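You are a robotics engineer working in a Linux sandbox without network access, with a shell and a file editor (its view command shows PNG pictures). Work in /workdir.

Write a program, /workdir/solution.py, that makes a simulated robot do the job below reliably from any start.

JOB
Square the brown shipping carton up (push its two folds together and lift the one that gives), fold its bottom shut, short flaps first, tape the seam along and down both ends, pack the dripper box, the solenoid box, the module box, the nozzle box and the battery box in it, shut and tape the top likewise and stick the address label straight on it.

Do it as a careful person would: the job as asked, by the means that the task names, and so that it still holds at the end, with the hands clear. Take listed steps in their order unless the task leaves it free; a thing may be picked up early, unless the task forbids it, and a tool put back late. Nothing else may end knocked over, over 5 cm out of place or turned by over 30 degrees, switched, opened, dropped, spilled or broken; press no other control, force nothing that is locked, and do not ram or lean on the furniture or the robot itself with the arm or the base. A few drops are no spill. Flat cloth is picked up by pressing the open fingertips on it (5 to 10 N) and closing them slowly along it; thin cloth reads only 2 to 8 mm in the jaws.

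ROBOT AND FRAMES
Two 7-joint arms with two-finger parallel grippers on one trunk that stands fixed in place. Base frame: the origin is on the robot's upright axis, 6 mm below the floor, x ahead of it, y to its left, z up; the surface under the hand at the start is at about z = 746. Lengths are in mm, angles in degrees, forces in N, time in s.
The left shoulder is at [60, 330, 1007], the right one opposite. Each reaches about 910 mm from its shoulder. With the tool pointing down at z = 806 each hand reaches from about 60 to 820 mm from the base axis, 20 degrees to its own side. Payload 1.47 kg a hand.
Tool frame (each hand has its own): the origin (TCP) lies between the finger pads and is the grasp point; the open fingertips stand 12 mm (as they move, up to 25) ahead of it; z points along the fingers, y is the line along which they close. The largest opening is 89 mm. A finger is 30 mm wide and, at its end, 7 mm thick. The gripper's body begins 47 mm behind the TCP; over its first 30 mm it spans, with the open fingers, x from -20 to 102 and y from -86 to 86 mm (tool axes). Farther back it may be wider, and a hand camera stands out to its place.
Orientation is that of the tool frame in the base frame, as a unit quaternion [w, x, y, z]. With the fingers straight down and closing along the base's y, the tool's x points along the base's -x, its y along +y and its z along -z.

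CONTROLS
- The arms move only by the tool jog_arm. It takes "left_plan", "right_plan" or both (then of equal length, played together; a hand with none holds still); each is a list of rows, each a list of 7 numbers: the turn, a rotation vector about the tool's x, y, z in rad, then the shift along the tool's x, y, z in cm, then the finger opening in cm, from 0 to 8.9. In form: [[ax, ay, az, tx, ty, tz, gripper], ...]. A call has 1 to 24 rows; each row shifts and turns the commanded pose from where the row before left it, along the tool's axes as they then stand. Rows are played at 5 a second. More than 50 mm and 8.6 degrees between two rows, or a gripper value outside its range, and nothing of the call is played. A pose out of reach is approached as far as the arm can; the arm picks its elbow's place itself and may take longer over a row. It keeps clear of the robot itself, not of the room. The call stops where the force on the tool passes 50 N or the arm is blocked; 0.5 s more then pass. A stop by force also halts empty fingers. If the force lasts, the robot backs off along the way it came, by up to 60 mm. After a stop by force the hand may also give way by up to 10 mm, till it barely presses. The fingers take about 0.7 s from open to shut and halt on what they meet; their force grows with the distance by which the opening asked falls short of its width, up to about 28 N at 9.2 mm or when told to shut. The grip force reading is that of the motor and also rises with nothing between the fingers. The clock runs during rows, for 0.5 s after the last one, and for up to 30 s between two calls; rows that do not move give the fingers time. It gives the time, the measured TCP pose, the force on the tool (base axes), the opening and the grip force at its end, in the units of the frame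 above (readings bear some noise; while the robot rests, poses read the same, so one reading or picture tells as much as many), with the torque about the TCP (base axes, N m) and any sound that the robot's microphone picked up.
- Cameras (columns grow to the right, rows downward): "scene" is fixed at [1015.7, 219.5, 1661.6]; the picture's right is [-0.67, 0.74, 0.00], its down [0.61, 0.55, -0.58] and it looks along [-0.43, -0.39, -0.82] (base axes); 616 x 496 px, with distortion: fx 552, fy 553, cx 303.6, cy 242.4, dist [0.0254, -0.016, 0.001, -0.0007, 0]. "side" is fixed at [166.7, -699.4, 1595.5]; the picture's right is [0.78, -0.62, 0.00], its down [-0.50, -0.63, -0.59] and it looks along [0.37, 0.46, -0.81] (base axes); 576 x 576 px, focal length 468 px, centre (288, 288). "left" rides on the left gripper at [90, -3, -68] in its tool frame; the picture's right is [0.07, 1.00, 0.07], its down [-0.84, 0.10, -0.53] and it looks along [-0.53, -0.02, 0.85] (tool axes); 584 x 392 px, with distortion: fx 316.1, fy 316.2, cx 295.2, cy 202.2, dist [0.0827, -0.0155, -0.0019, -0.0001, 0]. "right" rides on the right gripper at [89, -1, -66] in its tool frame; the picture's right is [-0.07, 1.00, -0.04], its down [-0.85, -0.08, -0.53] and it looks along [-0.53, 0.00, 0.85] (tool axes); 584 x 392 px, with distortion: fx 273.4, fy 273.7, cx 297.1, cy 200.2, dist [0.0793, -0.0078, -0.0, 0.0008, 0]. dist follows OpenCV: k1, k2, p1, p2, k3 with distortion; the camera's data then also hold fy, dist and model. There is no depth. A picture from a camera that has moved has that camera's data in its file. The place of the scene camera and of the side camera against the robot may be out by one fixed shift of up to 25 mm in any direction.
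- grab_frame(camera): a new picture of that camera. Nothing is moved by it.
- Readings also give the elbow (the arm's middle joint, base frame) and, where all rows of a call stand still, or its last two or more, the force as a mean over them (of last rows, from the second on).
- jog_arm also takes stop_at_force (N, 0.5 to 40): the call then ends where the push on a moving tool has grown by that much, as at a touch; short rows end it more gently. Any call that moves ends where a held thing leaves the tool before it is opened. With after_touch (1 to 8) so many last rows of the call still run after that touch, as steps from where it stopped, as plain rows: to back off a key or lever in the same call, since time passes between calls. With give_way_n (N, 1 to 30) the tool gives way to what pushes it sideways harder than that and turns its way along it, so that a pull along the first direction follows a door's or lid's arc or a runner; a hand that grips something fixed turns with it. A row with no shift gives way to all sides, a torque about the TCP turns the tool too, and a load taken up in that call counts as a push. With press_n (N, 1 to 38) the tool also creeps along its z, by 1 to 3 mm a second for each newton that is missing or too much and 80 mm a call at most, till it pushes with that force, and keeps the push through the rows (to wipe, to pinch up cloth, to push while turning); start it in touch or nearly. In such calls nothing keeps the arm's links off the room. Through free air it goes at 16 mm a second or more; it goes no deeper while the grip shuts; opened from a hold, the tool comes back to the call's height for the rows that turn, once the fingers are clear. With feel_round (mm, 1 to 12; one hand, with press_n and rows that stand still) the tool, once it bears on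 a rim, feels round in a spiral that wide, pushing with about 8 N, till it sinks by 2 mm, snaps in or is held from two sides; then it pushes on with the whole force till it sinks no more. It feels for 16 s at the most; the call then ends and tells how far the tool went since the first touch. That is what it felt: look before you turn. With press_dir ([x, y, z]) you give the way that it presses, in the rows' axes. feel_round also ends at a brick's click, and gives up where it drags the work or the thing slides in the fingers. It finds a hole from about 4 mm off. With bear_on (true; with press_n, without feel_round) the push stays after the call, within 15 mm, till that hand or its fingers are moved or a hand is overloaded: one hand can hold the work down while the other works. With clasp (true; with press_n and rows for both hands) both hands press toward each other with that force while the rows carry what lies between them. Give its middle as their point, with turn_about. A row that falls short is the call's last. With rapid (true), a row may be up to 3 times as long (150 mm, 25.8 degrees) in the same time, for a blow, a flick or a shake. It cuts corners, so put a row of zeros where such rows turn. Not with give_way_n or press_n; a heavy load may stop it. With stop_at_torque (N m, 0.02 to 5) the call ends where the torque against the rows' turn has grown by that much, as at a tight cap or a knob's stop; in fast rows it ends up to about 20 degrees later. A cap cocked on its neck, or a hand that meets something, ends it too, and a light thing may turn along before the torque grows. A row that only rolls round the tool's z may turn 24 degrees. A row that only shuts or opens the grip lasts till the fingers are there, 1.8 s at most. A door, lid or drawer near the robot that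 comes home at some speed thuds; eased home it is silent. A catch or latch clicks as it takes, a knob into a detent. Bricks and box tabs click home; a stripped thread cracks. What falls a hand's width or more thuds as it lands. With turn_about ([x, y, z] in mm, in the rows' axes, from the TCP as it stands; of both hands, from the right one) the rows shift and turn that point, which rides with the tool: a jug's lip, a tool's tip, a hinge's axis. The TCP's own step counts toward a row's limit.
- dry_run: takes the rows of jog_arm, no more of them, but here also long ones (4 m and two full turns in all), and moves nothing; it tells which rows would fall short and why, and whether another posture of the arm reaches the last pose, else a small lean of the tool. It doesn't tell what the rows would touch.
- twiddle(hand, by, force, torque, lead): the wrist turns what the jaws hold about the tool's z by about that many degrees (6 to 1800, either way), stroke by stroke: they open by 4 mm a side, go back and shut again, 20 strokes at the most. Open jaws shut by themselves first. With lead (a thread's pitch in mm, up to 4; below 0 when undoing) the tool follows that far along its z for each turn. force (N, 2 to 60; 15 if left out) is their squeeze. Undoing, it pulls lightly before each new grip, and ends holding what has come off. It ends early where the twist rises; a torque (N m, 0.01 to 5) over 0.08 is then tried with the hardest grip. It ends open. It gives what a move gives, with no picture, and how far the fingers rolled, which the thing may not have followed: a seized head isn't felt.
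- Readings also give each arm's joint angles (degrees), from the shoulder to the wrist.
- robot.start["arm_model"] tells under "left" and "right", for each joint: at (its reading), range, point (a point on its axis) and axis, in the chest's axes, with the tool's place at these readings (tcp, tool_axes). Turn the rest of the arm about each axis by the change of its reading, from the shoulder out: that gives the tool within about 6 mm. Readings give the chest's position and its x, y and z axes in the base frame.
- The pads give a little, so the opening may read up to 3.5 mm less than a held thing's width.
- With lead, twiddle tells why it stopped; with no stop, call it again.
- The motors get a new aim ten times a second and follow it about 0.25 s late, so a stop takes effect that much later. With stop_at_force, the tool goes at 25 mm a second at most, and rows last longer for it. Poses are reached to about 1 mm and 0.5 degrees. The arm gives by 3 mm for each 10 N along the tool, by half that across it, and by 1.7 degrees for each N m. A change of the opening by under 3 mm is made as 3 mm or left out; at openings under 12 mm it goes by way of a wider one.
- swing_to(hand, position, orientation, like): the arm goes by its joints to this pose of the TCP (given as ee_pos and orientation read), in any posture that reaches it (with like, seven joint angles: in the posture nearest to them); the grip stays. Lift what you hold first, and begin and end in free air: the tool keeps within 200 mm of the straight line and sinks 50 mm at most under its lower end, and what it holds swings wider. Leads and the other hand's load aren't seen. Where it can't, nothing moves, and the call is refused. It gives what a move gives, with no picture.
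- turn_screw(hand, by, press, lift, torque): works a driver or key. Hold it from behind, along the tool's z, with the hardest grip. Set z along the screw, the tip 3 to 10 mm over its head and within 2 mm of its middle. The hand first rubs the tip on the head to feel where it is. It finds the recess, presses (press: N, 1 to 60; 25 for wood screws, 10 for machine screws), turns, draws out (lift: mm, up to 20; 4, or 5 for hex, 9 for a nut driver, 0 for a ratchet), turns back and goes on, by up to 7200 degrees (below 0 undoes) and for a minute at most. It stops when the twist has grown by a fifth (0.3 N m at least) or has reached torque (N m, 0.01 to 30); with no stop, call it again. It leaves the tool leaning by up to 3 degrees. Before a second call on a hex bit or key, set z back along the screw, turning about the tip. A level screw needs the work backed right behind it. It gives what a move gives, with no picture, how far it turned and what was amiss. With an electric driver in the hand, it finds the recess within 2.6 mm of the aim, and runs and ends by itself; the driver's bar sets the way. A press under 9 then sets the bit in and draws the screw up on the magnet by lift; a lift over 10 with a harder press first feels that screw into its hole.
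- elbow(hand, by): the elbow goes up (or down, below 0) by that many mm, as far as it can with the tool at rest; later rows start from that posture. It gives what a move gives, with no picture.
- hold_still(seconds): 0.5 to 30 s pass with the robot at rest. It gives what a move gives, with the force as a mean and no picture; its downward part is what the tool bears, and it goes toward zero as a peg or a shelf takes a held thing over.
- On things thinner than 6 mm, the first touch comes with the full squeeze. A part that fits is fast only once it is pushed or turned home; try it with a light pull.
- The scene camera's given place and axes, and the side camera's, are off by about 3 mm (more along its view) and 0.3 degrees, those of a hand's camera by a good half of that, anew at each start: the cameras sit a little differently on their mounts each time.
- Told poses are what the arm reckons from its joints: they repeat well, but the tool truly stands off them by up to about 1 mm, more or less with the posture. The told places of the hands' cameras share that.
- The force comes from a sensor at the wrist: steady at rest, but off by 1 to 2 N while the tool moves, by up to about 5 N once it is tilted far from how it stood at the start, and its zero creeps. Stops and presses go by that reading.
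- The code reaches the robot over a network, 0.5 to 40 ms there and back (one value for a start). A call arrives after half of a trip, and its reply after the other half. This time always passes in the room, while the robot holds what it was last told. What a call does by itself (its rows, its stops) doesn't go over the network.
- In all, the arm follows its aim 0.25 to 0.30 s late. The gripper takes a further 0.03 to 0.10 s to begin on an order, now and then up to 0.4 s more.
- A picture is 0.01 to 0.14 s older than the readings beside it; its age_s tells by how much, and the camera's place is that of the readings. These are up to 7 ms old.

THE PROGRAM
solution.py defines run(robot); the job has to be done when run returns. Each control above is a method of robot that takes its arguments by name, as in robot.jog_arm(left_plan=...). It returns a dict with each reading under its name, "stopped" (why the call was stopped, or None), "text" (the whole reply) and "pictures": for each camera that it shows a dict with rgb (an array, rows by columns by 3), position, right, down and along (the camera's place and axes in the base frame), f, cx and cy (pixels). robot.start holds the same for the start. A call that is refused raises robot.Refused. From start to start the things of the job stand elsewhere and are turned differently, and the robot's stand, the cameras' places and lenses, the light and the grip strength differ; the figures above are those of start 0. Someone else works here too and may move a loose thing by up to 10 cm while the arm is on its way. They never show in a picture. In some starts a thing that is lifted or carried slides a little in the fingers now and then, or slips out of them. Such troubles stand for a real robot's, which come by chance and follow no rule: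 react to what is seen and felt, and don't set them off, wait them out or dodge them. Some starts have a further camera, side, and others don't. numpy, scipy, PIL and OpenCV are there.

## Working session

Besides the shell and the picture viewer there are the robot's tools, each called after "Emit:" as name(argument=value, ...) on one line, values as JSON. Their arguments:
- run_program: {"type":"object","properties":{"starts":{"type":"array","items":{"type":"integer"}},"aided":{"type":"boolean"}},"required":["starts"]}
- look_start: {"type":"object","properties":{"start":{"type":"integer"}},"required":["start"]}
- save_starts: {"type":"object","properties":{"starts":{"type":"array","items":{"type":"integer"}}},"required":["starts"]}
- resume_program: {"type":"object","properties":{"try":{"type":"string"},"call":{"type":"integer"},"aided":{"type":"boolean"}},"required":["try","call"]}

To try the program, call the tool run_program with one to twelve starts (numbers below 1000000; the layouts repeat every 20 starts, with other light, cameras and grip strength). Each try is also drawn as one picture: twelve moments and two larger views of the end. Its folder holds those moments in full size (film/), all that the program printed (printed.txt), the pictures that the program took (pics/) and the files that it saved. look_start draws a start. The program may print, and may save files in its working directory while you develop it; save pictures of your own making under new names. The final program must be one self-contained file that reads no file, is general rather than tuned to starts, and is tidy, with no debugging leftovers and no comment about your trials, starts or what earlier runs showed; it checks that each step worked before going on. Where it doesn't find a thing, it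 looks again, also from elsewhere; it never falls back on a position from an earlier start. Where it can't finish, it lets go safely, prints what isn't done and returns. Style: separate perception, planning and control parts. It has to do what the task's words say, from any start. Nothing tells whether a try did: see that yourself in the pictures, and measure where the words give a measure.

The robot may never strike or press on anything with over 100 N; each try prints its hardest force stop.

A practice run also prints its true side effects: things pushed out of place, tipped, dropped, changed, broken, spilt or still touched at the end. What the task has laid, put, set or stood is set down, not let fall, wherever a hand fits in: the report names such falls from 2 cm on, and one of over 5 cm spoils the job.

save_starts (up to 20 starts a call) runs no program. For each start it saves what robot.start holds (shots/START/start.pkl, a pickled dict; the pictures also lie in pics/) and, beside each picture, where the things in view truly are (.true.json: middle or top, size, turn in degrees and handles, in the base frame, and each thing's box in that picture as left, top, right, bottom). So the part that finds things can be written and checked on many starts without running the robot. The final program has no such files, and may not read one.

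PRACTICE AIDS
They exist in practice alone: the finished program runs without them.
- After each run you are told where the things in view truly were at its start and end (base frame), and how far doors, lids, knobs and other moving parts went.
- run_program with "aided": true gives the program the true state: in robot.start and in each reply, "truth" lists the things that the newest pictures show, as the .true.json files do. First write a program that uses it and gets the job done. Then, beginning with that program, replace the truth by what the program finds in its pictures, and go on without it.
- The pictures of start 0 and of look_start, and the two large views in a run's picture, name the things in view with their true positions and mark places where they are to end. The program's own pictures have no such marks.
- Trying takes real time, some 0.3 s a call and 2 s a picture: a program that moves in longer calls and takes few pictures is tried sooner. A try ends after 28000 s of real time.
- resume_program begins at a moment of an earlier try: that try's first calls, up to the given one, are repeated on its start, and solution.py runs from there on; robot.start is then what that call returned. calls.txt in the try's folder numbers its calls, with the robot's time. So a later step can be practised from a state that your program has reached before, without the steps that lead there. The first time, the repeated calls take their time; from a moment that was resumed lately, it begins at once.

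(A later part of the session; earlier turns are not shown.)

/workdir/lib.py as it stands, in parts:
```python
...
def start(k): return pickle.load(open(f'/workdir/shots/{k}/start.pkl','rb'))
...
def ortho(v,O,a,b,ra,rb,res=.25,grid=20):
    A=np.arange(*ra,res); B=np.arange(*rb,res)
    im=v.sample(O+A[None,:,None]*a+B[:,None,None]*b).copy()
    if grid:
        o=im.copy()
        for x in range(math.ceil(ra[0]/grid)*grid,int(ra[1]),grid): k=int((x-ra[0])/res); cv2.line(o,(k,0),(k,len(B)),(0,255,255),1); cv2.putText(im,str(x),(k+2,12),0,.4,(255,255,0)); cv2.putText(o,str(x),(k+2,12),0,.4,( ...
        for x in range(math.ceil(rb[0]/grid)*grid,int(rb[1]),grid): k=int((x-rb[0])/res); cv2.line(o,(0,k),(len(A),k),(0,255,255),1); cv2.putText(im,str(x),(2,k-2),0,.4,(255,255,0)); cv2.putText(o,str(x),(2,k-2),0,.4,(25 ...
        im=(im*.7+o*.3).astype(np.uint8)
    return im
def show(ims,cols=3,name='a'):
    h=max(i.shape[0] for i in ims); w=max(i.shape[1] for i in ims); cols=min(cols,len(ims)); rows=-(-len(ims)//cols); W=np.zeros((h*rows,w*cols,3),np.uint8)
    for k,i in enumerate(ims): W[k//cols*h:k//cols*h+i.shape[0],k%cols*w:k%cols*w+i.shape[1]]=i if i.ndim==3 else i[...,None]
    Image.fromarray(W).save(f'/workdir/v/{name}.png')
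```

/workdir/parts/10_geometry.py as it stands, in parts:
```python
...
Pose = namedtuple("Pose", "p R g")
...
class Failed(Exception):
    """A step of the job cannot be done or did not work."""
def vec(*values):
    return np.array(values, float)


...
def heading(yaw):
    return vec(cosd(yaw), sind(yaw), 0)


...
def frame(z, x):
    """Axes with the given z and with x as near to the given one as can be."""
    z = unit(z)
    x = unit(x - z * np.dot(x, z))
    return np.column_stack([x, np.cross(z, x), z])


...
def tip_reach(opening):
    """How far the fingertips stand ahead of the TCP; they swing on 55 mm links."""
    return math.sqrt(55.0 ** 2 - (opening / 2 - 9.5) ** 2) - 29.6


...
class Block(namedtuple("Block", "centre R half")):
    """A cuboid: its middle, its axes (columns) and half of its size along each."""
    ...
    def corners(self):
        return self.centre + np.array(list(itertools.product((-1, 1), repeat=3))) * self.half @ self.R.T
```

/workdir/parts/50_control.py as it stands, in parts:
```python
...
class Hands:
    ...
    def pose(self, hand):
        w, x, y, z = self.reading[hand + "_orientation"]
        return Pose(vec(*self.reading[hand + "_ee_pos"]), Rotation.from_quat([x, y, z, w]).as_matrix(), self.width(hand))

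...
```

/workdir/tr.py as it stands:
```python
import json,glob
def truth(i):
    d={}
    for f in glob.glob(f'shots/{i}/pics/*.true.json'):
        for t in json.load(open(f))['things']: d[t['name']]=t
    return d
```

View /workdir/v/layouts.png

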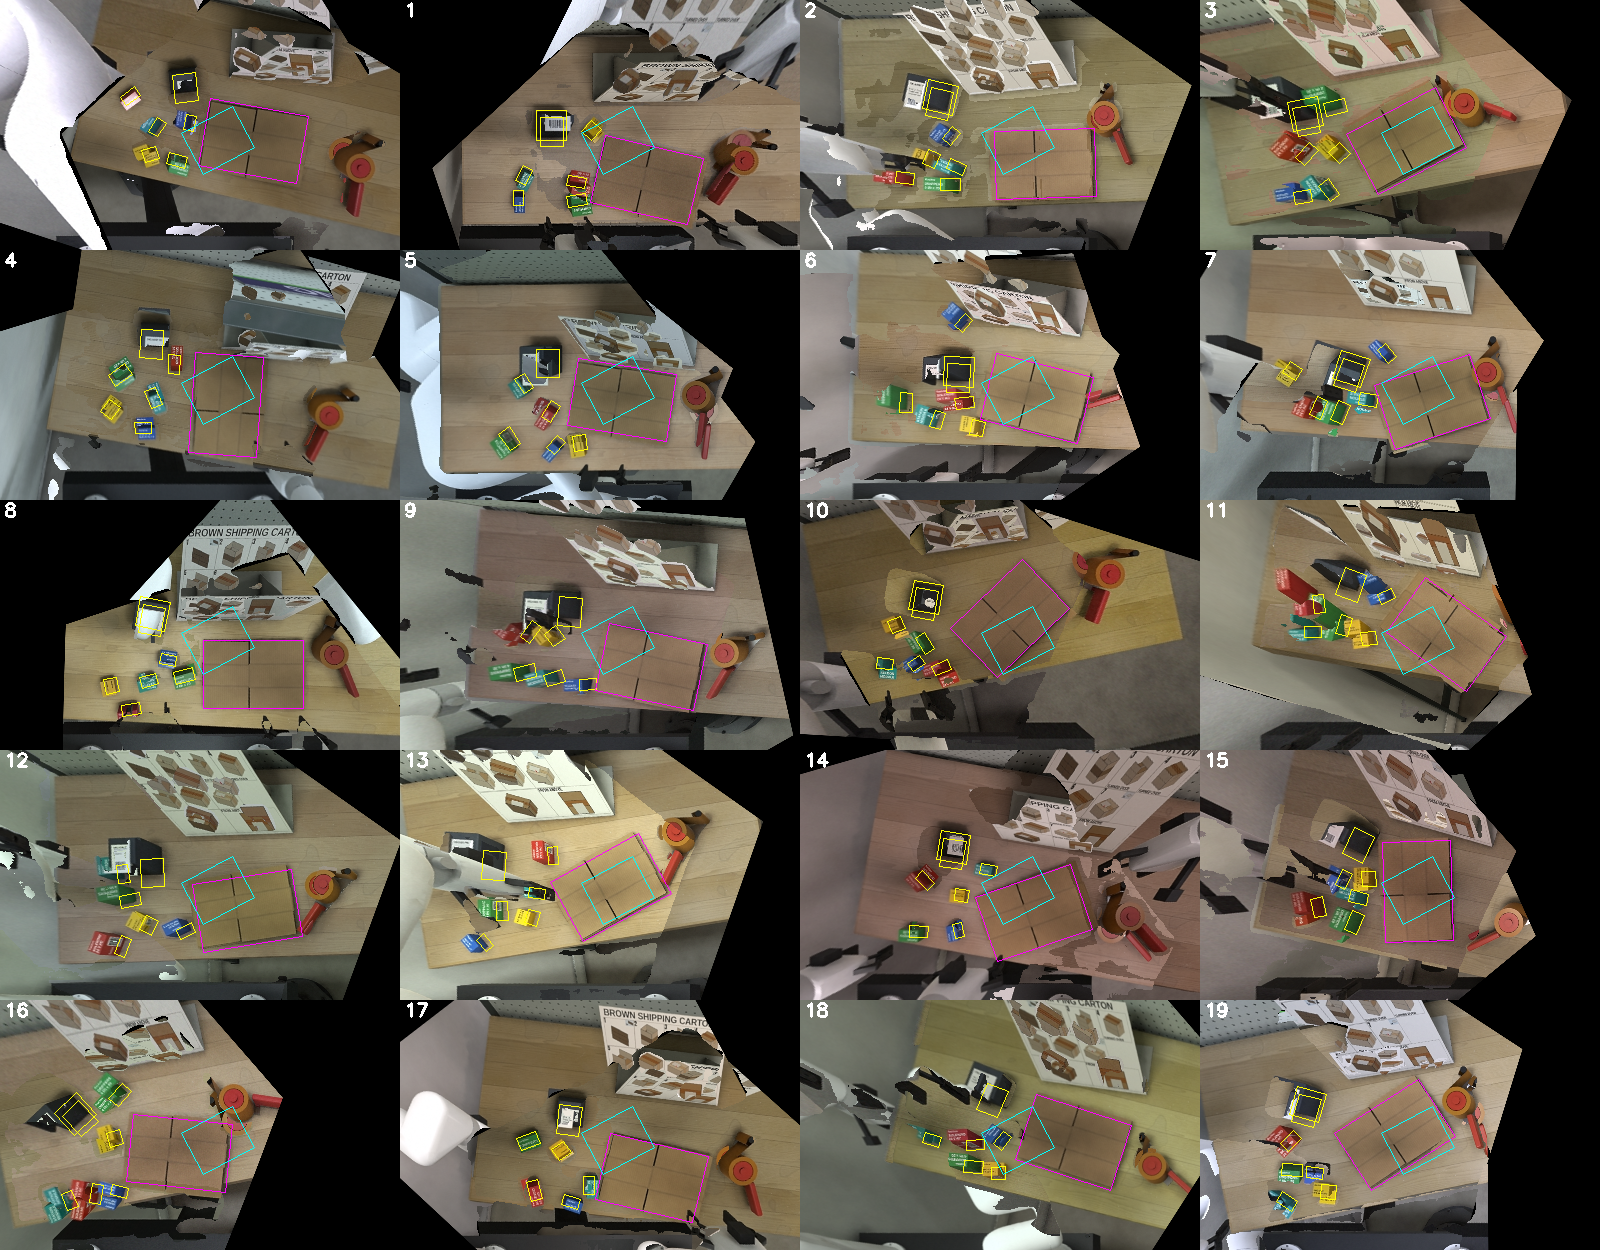

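```bash
cd /workdir && cat > /tmp/s.py <<'E'
from lib import *
from tr import truth
for i in range(20):
    t=truth(i); t2=truth(i+20); t={**t2,**t}; s=start(i)
    bx=[t[n+' box'] for n in ('dripper','solenoid','module','nozzle','battery')]
    g=t.get('red tape gun'); c=t['brown shipping carton']
    print(i,np.round(s['left_ee_pos']),np.round(s['right_ee_pos']),round(s['left_joint angles'][0]),round(s['right_joint angles'][0]),'c',c['centre'][:2],c['yaw'],'g',g and (g['centre'][:2],g['yaw']),'h',[int(b['size'][2]) for b in bx])
print([k for k in t if 'carton' not in k]); print(t['address label'],[v for k,v in t.items() if 'feeder' in k], g)
E
PYTHONPATH=. python3 /tmp/s.py
```

```text
Traceback (most recent call last):
  File "/tmp/s.py", line 1, in <module>
    from lib import *
  File "/workdir/lib.py", line 2, in <module>
    exec(''.join(open(f).read() for f in sorted(glob.glob('/workdir/parts/*.py'))))
    ~~~~^^^^^^^^^^^^^^^^^^^^^^^^^^^^^^^^^^^^^^^^^^^^^^^^^^^^^^^^^^^^^^^^^^^^^^^^^^^
  File "<string>", line 10, in <module>
ModuleNotFoundError: No module named 'cv2'
```

```bash
cd /workdir && echo $PYTHONPATH; python3 - < /tmp/s.py
```

```text
0 [ 373.  117. 1086.] [ 443. -243. 1098.] 58 88 c [554.0, -223.0] -100.0 g None h [37, 41, 32, 28, 21]
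1 [ 440.  141. 1032.] [ 452. -256. 1023.] 48 88 c [401.0, -197.0] -103.0 g ([454.0, -586.0], -35.0) h [38, 42, 32, 29, 21]
2 [ 438.  151. 1018.] [ 362. -148. 1080.] 49 60 c [443.0, -189.0] -88.0 g None h [40, 43, 34, 30, 22]
3 [ 557.  320. 1016.] [ 453.  -94. 1023.] 106 26 c [497.0, -46.0] -62.0 g None h [43, 47, 37, 32, 24]
4 [ 298.  501. 1069.] [ 505. -245. 1006.] -50 98 c [393.0, -196.0] -4.0 g None h [41, 45, 35, 31, 23]
5 [ 405.  223. 1050.] [ 412. -210. 1022.] 70 65 c [517.0, -98.0] -99.0 g None h [40, 44, 34, 30, 22]
6 [ 442.  137. 1051.] [ 400. -233. 1044.] 54 64 c [529.0, -159.0] -104.0 g None h [40, 43, 34, 30, 22]
7 [ 444.  132. 1034.] [ 427. -180. 1074.] 47 95 c [466.0, -143.0] -72.0 g None h [41, 45, 35, 31, 23]
8 [ 455.   84. 1013.] [ 434. -277. 1036.] 24 84 c [402.0, -223.0] -90.0 g None h [40, 44, 34, 30, 22]
9 [496. 112. 988.] [ 487. -289.  990.] 11 90 c [452.0, -217.0] -102.0 g None h [42, 46, 36, 32, 23]
10 [544. 356. 996.] [ 372. -121. 1084.] -103 57 c [565.0, -74.0] -46.0 g None h [37, 41, 32, 28, 20]
11 [ 379.   95. 1061.] [ 428. -248. 1043.] 48 86 c [616.0, -211.0] -126.0 g None h [39, 43, 33, 29, 21]
12 [ 378.  102. 1078.] [ 422. -190. 1078.] 50 93 c [445.0, -199.0] -81.0 g None h [41, 45, 35, 31, 23]
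13 [ 405.  225. 1062.] [ 442. -139. 1003.] 70 66 c [507.0, -64.0] -61.0 g None h [37, 41, 32, 28, 21]
14 [ 441.  140. 1008.] [ 454. -201. 1080.] 47 93 c [420.0, -149.0] -71.0 g None h [37, 41, 31, 28, 20]
15 [ 371.  126. 1076.] [ 410. -215. 1033.] 44 65 c [447.0, -174.0] 2.0 g None h [41, 45, 35, 31, 23]
16 [ 468.  385. 1070.] [ 388.  -51. 1088.] -80 42 c [498.0, 73.0] -96.0 g None h [40, 44, 34, 30, 22]
17 [ 376.  108. 1093.] [ 447. -320. 1033.] 51 81 c [410.0, -217.0] -103.0 g None h [41, 45, 35, 31, 22]
18 [ 462.   17. 1015.] [ 429. -318. 1015.] 25 73 c [560.0, -305.0] -108.0 g None h [39, 43, 33, 29, 21]
19 [ 480.  422. 1058.] [ 386.  -64. 1064.] -69 39 c [513.0, -2.0] -57.0 g None h [41, 45, 35, 31, 22]
['dripper box', 'solenoid box', 'module box', 'nozzle box', 'battery box', 'address label', 'label feeder']
{'name': 'address label', 'centre': [659.0, 276.0, 812.0], 'size': [91.0, 114.0, 0.0], 'yaw': -105.0, 'tilt': 0, 'foot_top_z': [812.0, 813.0], 'box': [120, 222, 206, 308]} [{'name': 'label feeder', 'centre': [684.0, 270.0, 775.0], 'size': [120.0, 118.0, 75.0], 'yaw': -105.0, 'tilt': 0, 'foot_top_z': [737.0, 812.0], 'box': [107, 212, 222, 323]}] None
```

```bash
cd /workdir && python3 - <<'E'
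from tr import truth
import collections
c=collections.Counter(k for i in range(40) for k in truth(i) if 'carton' not in k); print(c)
for i in range(40):
    for k,v in truth(i).items():
        if 'gun' in k: print(i,v)
E
```

```text
Counter({'dripper box': 40, 'solenoid box': 40, 'module box': 40, 'nozzle box': 40, 'battery box': 40, 'address label': 40, 'label feeder': 17, 'red tape gun': 1, 'leaflet': 1})
21 {'name': 'red tape gun', 'centre': [454.0, -586.0, 764.0], 'size': [307.0, 125.0, 58.0], 'yaw': -35.0, 'tilt': 0, 'foot_top_z': [735.0, 793.0], 'handles': [[368.0, -546.0, 764.0]]}
```

```bash
cd /workdir && python3 - <<'E'
from lib import *
show([cv2.resize(start(i)['pictures'][c]['rgb'],None,fx=.6,fy=.6,interpolation=cv2.INTER_AREA) for i in (0,4,9,10,18,19) for c in ('left','right')],4)
for i in range(20): s=start(i); print(i,s['left_elbow'],s['right_elbow'],end=' ; ')
E
```

```text
0 [44.1, 388.0, 1298.9] [97.2, -476.0, 1264.1] ; 1 [67.0, 348.0, 1304.2] [101.0, -498.1, 1248.9] ; 2 [64.0, 354.0, 1304.0] [33.1, -417.9, 1290.0] ; 3 [152.1, 455.9, 1261.0] [87.0, -312.0, 1303.0] ; 4 [-21.0, 220.9, 1271.9] [128.9, -445.8, 1272.0] ; 5 [49.9, 459.0, 1274.9] [48.1, -432.7, 1286.2] ; 6 [72.9, 351.0, 1303.9] [35.0, -453.8, 1276.0] ; 7 [72.1, 341.0, 1303.9] [114.9, -465.0, 1266.9] ; 8 [94.0, 306.9, 1302.0] [83.1, -515.0, 1238.9] ; 9 [121.0, 303.0, 1297.0] [110.0, -486.0, 1256.0] ; 10 [131.9, 252.0, 1285.2] [42.0, -389.1, 1297.9] ; 11 [44.9, 361.0, 1302.9] [90.9, -505.0, 1246.0] ; 12 [43.9, 367.1, 1301.9] [110.0, -474.0, 1262.9] ; 13 [50.1, 459.1, 1274.9] [80.9, -360.0, 1301.9] ; 14 [70.0, 343.9, 1304.1] [112.0, -450.0, 1274.0] ; 15 [25.1, 375.1, 1298.9] [44.9, -437.9, 1283.9] ; 16 [82.1, 207.2, 1277.2] [64.0, -328.1, 1305.2] ; 17 [42.0, 370.9, 1301.0] [75.0, -523.2, 1233.0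] ; 18 [129.8, 284.0, 1292.1] [47.9, -509.9, 1243.9] ; 19 [80.0, 272.1, 1297.9] [55.0, -334.1, 1305.0] ; 
```

View /workdir/v/a.png

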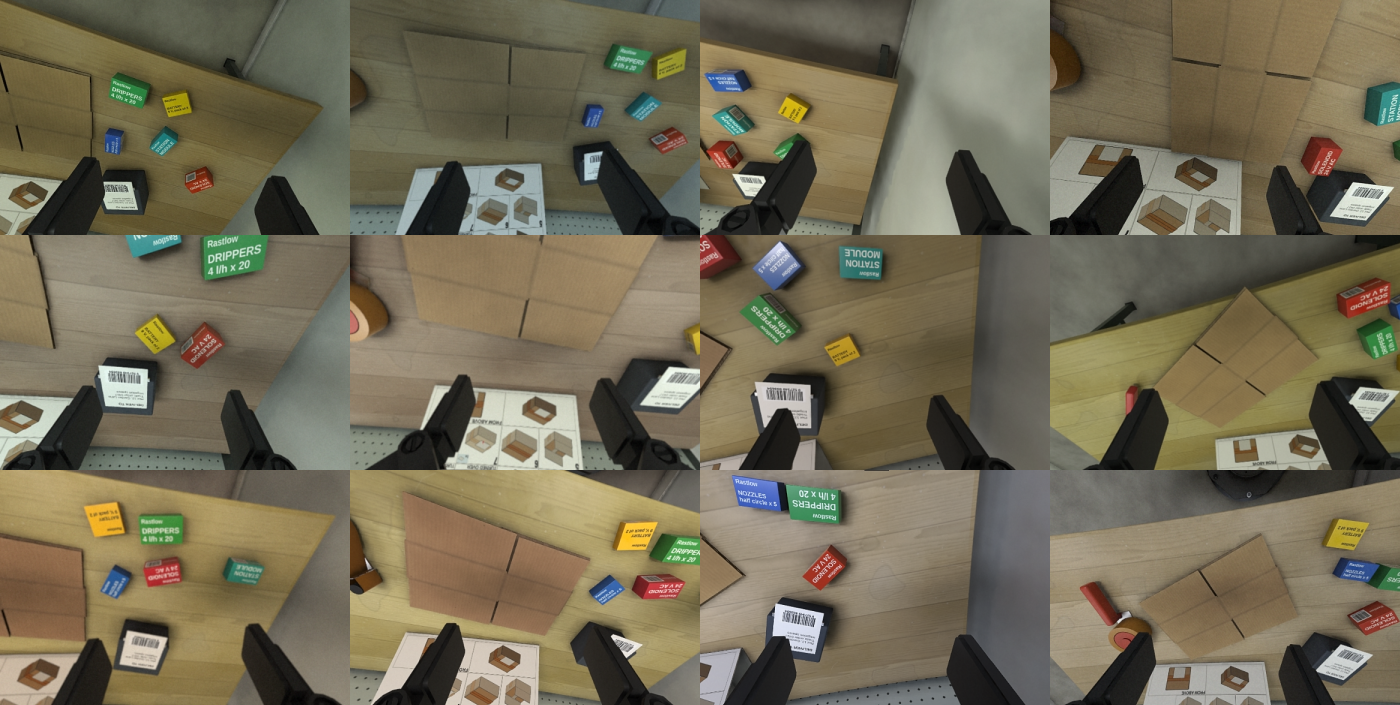

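```bash
cd /workdir
python3 - <<'E'
p='parts/10_geometry.py'; s=open(p).read()
s=s.replace('''        return self.centre + np.array(list(itertools.product((-1, 1), repeat=3))) * self.half @ self.R.T

''','''        return self.centre + np.array(list(itertools.product((-1, 1), repeat=3))) * self.half @ self.R.T

    def points(self, pitch):
        ticks = [np.linspace(-h, h, 1 + math.ceil(2 * h / pitch)) for h in self.half]
        return self.centre + np.array(list(itertools.product(*ticks))) @ self.R.T

    def at(self, x, y, z):
        return self.centre + self.R @ vec(x, y, z)

    def relative_to(self, pose):
        return Block(pose.R.T @ (self.centre - pose.p), pose.R.T @ self.R, self.half)

    def carried_by(self, pose):
        return Block(pose.p + pose.R @ self.centre, pose.R @ self.R, self.half)

    def carrier(self, centre, R, opening=0.0):
        """For a block given in the tool's frame, the pose that brings it to a place."""
        return Pose(centre - R @ self.R.T @ self.centre, R @ self.R.T, opening)


def spanning(x, y, z, origin=np.zeros(3), R=np.eye(3)):
    """The block that covers three ranges of a frame."""
    ranges = np.array([x, y, z], float)
    return Block(origin + R @ ranges.mean(1), R, np.abs(ranges[:, 1] - ranges[:, 0]) / 2)


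def hand_blocks(opening):
    """The gripper in the tool's frame: tips, fingers, knuckles, then body, plug, camera and wrist."""
    tip, inner, outer = tip_reach(opening), opening / 2, 52 + 0.38 * opening
    jaws = [spanning((-15, 15), (side * inner, side * y), z)
            for y, z in ((inner + 7, (tip - 9, tip)), (inner + 13, (-47, tip - 9)), (outer, (-80, -33 - opening * .2)))
            for side in (-1, 1)]
    return jaws + [spanning((-23, 23), (-51, 51), (-155, -47)), spanning((-57, 37), (-20, 20), (-119, -83)),
                   spanning((73, 110), (-13, 13), (-100, -66)), spanning((-38, 38), (-38, 38), (-295, -119))]

''')
open(p,'w').write(s)
E
cat > parts/20_perception.py <<'E'
# ======================================================================================
# PERCEPTION
# ======================================================================================

class View:
    """One picture together with the camera that took it."""

    def __init__(self, picture):
        self.rgb = np.asarray(picture["rgb"])
        self.position = vec(*picture["position"])
        self.axes = np.array([picture["right"], picture["down"], picture["along"]], float)
        self.K = np.array([[picture["f"], 0, picture["cx"]],
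                           [0, picture.get("fy", picture["f"]), picture["cy"]], [0, 0, 1.]])
        self.distortion = vec(*picture.get("dist", np.zeros(5)))
        red, green, blue = np.log(cv2.GaussianBlur(self.rgb.astype(np.float32), (0, 0), 0.7) + 8).transpose(2, 0, 1)
        self.tones = np.dstack([(red + green + blue) / 3, red - green, green - blue])
        self.free = np.pad(np.ones((self.rgb.shape[0] - 4, self.rgb.shape[1] - 4), np.float32), 2)

    def depth(self, points):
        return (points - self.position) @ self.axes[2]

    def project(self, points):
        local = (np.asarray(points, float) - self.position) @ self.axes.T
        depth = np.maximum(local[..., 2], 1e-3)
        x, y = local[..., 0] / depth, local[..., 1] / depth
        r2 = np.minimum(x * x + y * y, 2.5)
        k1, k2, p1, p2, k3 = self.distortion
        gain = 1 + r2 * (k1 + r2 * (k2 + r2 * k3))
        x, y = np.clip(x, -9, 9), np.clip(y, -9, 9)
        return np.stack([self.K[0, 0] * (x * gain + 2 * p1 * x * y + p2 * (r2 + 2 * x * x)) + self.K[0, 2],
                         self.K[1, 1] * (y * gain + p1 * (r2 + 2 * y * y) + 2 * p2 * x * y) + self.K[1, 2]], -1)

    def rays(self, pixels):
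        flat = cv2.undistortPoints(np.asarray(pixels, float).reshape(-1, 1, 2), self.K, self.distortion).reshape(-1, 2)
        return np.column_stack([flat, np.ones(len(flat))]) @ self.axes

    def on_level(self, pixels, z):
        rays = self.rays(pixels)
        return self.position + rays * ((z - self.position[2]) / rays[:, 2:])

    def sample(self, points, image):
        """An image of the picture's size at an array of points."""
        pixels = self.project(points).astype(np.float32).reshape(-1, 2)
        sheet = np.pad(pixels, ((0, -len(pixels) % 512), (0, 0))).reshape(-1, 512, 2)
        values = cv2.remap(image, sheet, None, cv2.INTER_LINEAR)
        return values.reshape((-1,) + image.shape[2:])[:len(pixels)].reshape(np.shape(points)[:-1] + image.shape[2:])

    def sees(self, points):
        return self.sample(points, self.free) > 0.99

    def cover(self, blocks):
        """Mark what some blocks hide."""
        for block in blocks:
            points = block._replace(half=block.half + 2).points(25)
            points = points[self.depth(points) > 25]
            if len(points) > 2:
                cv2.fillConvexPoly(self.free, cv2.convexHull(self.project(points).astype(np.int32)), 0)


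def level_grid(origin, yaw, along, across):
    """Points on the level of the origin, by their distances along a heading and to its left."""
    return origin + np.asarray(along)[:, None, None] * heading(yaw) + np.asarray(across)[None, :, None] * heading(yaw + 90)


def bench_edge(views, level, yaws, distances):
    """The line, as its outward heading and its distance from the robot, where warm wood gives way to grey."""
    best = (0.0, None, None)
    for yaw in yaws:
        grid = level_grid(Z * level, yaw, distances, np.arange(-1000, 1000, 10))
        total = np.zeros(len(distances) - 4)
        for view in views:
            warmth, seen = view.sample(grid, view.tones)[..., 1:].sum(-1), view.sees(grid)
            total += (np.clip(warmth[:-4] - warmth[4:], -0.2, 0.2) * (seen[:-4] & seen[4:] & (warmth[4:] < 0.25))).sum(1)
        total = ndimage.uniform_filter1d(total, 3)
        best = max(best, (total.max(), yaw, distances[total.argmax() + 2]), key=lambda line: line[0])
    if best[0] < 2:
        raise Failed("an edge of the bench is not to be seen")
    return best[1:]


E
sed -i 's/im=v.sample(O+A\[None,:,None\]\*a+B\[:,None,None\]\*b).copy()/im=v.sample(O+A[None,:,None]*a+B[:,None,None]*b,v.rgb).copy()/' lib.py
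python3 - <<'E'
from lib import *
import time
t=time.time()
for i in range(20):
    o=[]
    for k in (i,i+20):
        s=start(k); vs=[View(s['pictures'][c]) for c in ('left','right')]
        try: o.append(bench_edge(vs,740,np.arange(50,131,1.),np.arange(250,1000,3.)))
        except Failed: o.append((0,0))
    print(i,np.array(o).ravel(),end=' ; ')
print(time.time()-t)
E
```

```text
0 [ 77. 523.  77. 520.] ; 1 [ 91. 436.  91. 436.] ; 2 [ 92. 460.  92. 463.] ; 3 [ 51. 547. 101. 505.] ; 4 [ 80. 589.  53. 349.] ; 5 [ 91. 511.  91. 517.] ; 6 [ 88. 484.  90. 460.] ; 7 [ 66. 292.  87. 544.] ; 8 [ 52. 295.  87. 487.] ; 9 [ 85. 436.  86. 427.] ; 10 [101. 484. 102. 469.] ; 11 [ 80. 568.  71. 292.] ; 12 [ 92. 421.  92. 424.] ; 13 [ 99. 535.  89. 289.] ; 14 [ 80. 538.  80. 538.] ; 15 [ 78. 541.  78. 538.] ; 16 [101. 571. 102. 562.] ; 17 [ 83. 457.  83. 451.] ; 18 [ 76. 442.  76. 436.] ; 19 [101. 535. 102. 520.] ; 33.678184270858765
```

```bash
cd /workdir && python3 - <<'E'
from lib import *
from tr import truth
ims=[]
for k,yaw,D,cam in ((0,77,523,'left'),(4,80,589,'left'),(18,76,440,'left'),(12,92,422,'left'),(17,83,455,'left'),(1,91,436,'scene')):
    s=start(k); v=View(s['pictures'][cam]); im=v.rgb.copy(); zt=truth(k)['dripper box']['foot_top_z'][0]
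    for gap,z,col in ((0,6,(255,0,0)),(50,6,(0,255,0)),(100,6,(0,0,255)),(0,zt,(255,255,0))):
        P=level_grid(Z*z,yaw,[D+gap],np.arange(-1200,600,60 if z<10 else 25))[0]
        for x,y in v.project(P[v.depth(P)>50]): cv2.circle(im,(int(x),int(y)),1,col,-1)
    ims.append(im[:392,:584])
show(ims,3)
E
```

```text
(no output)
```

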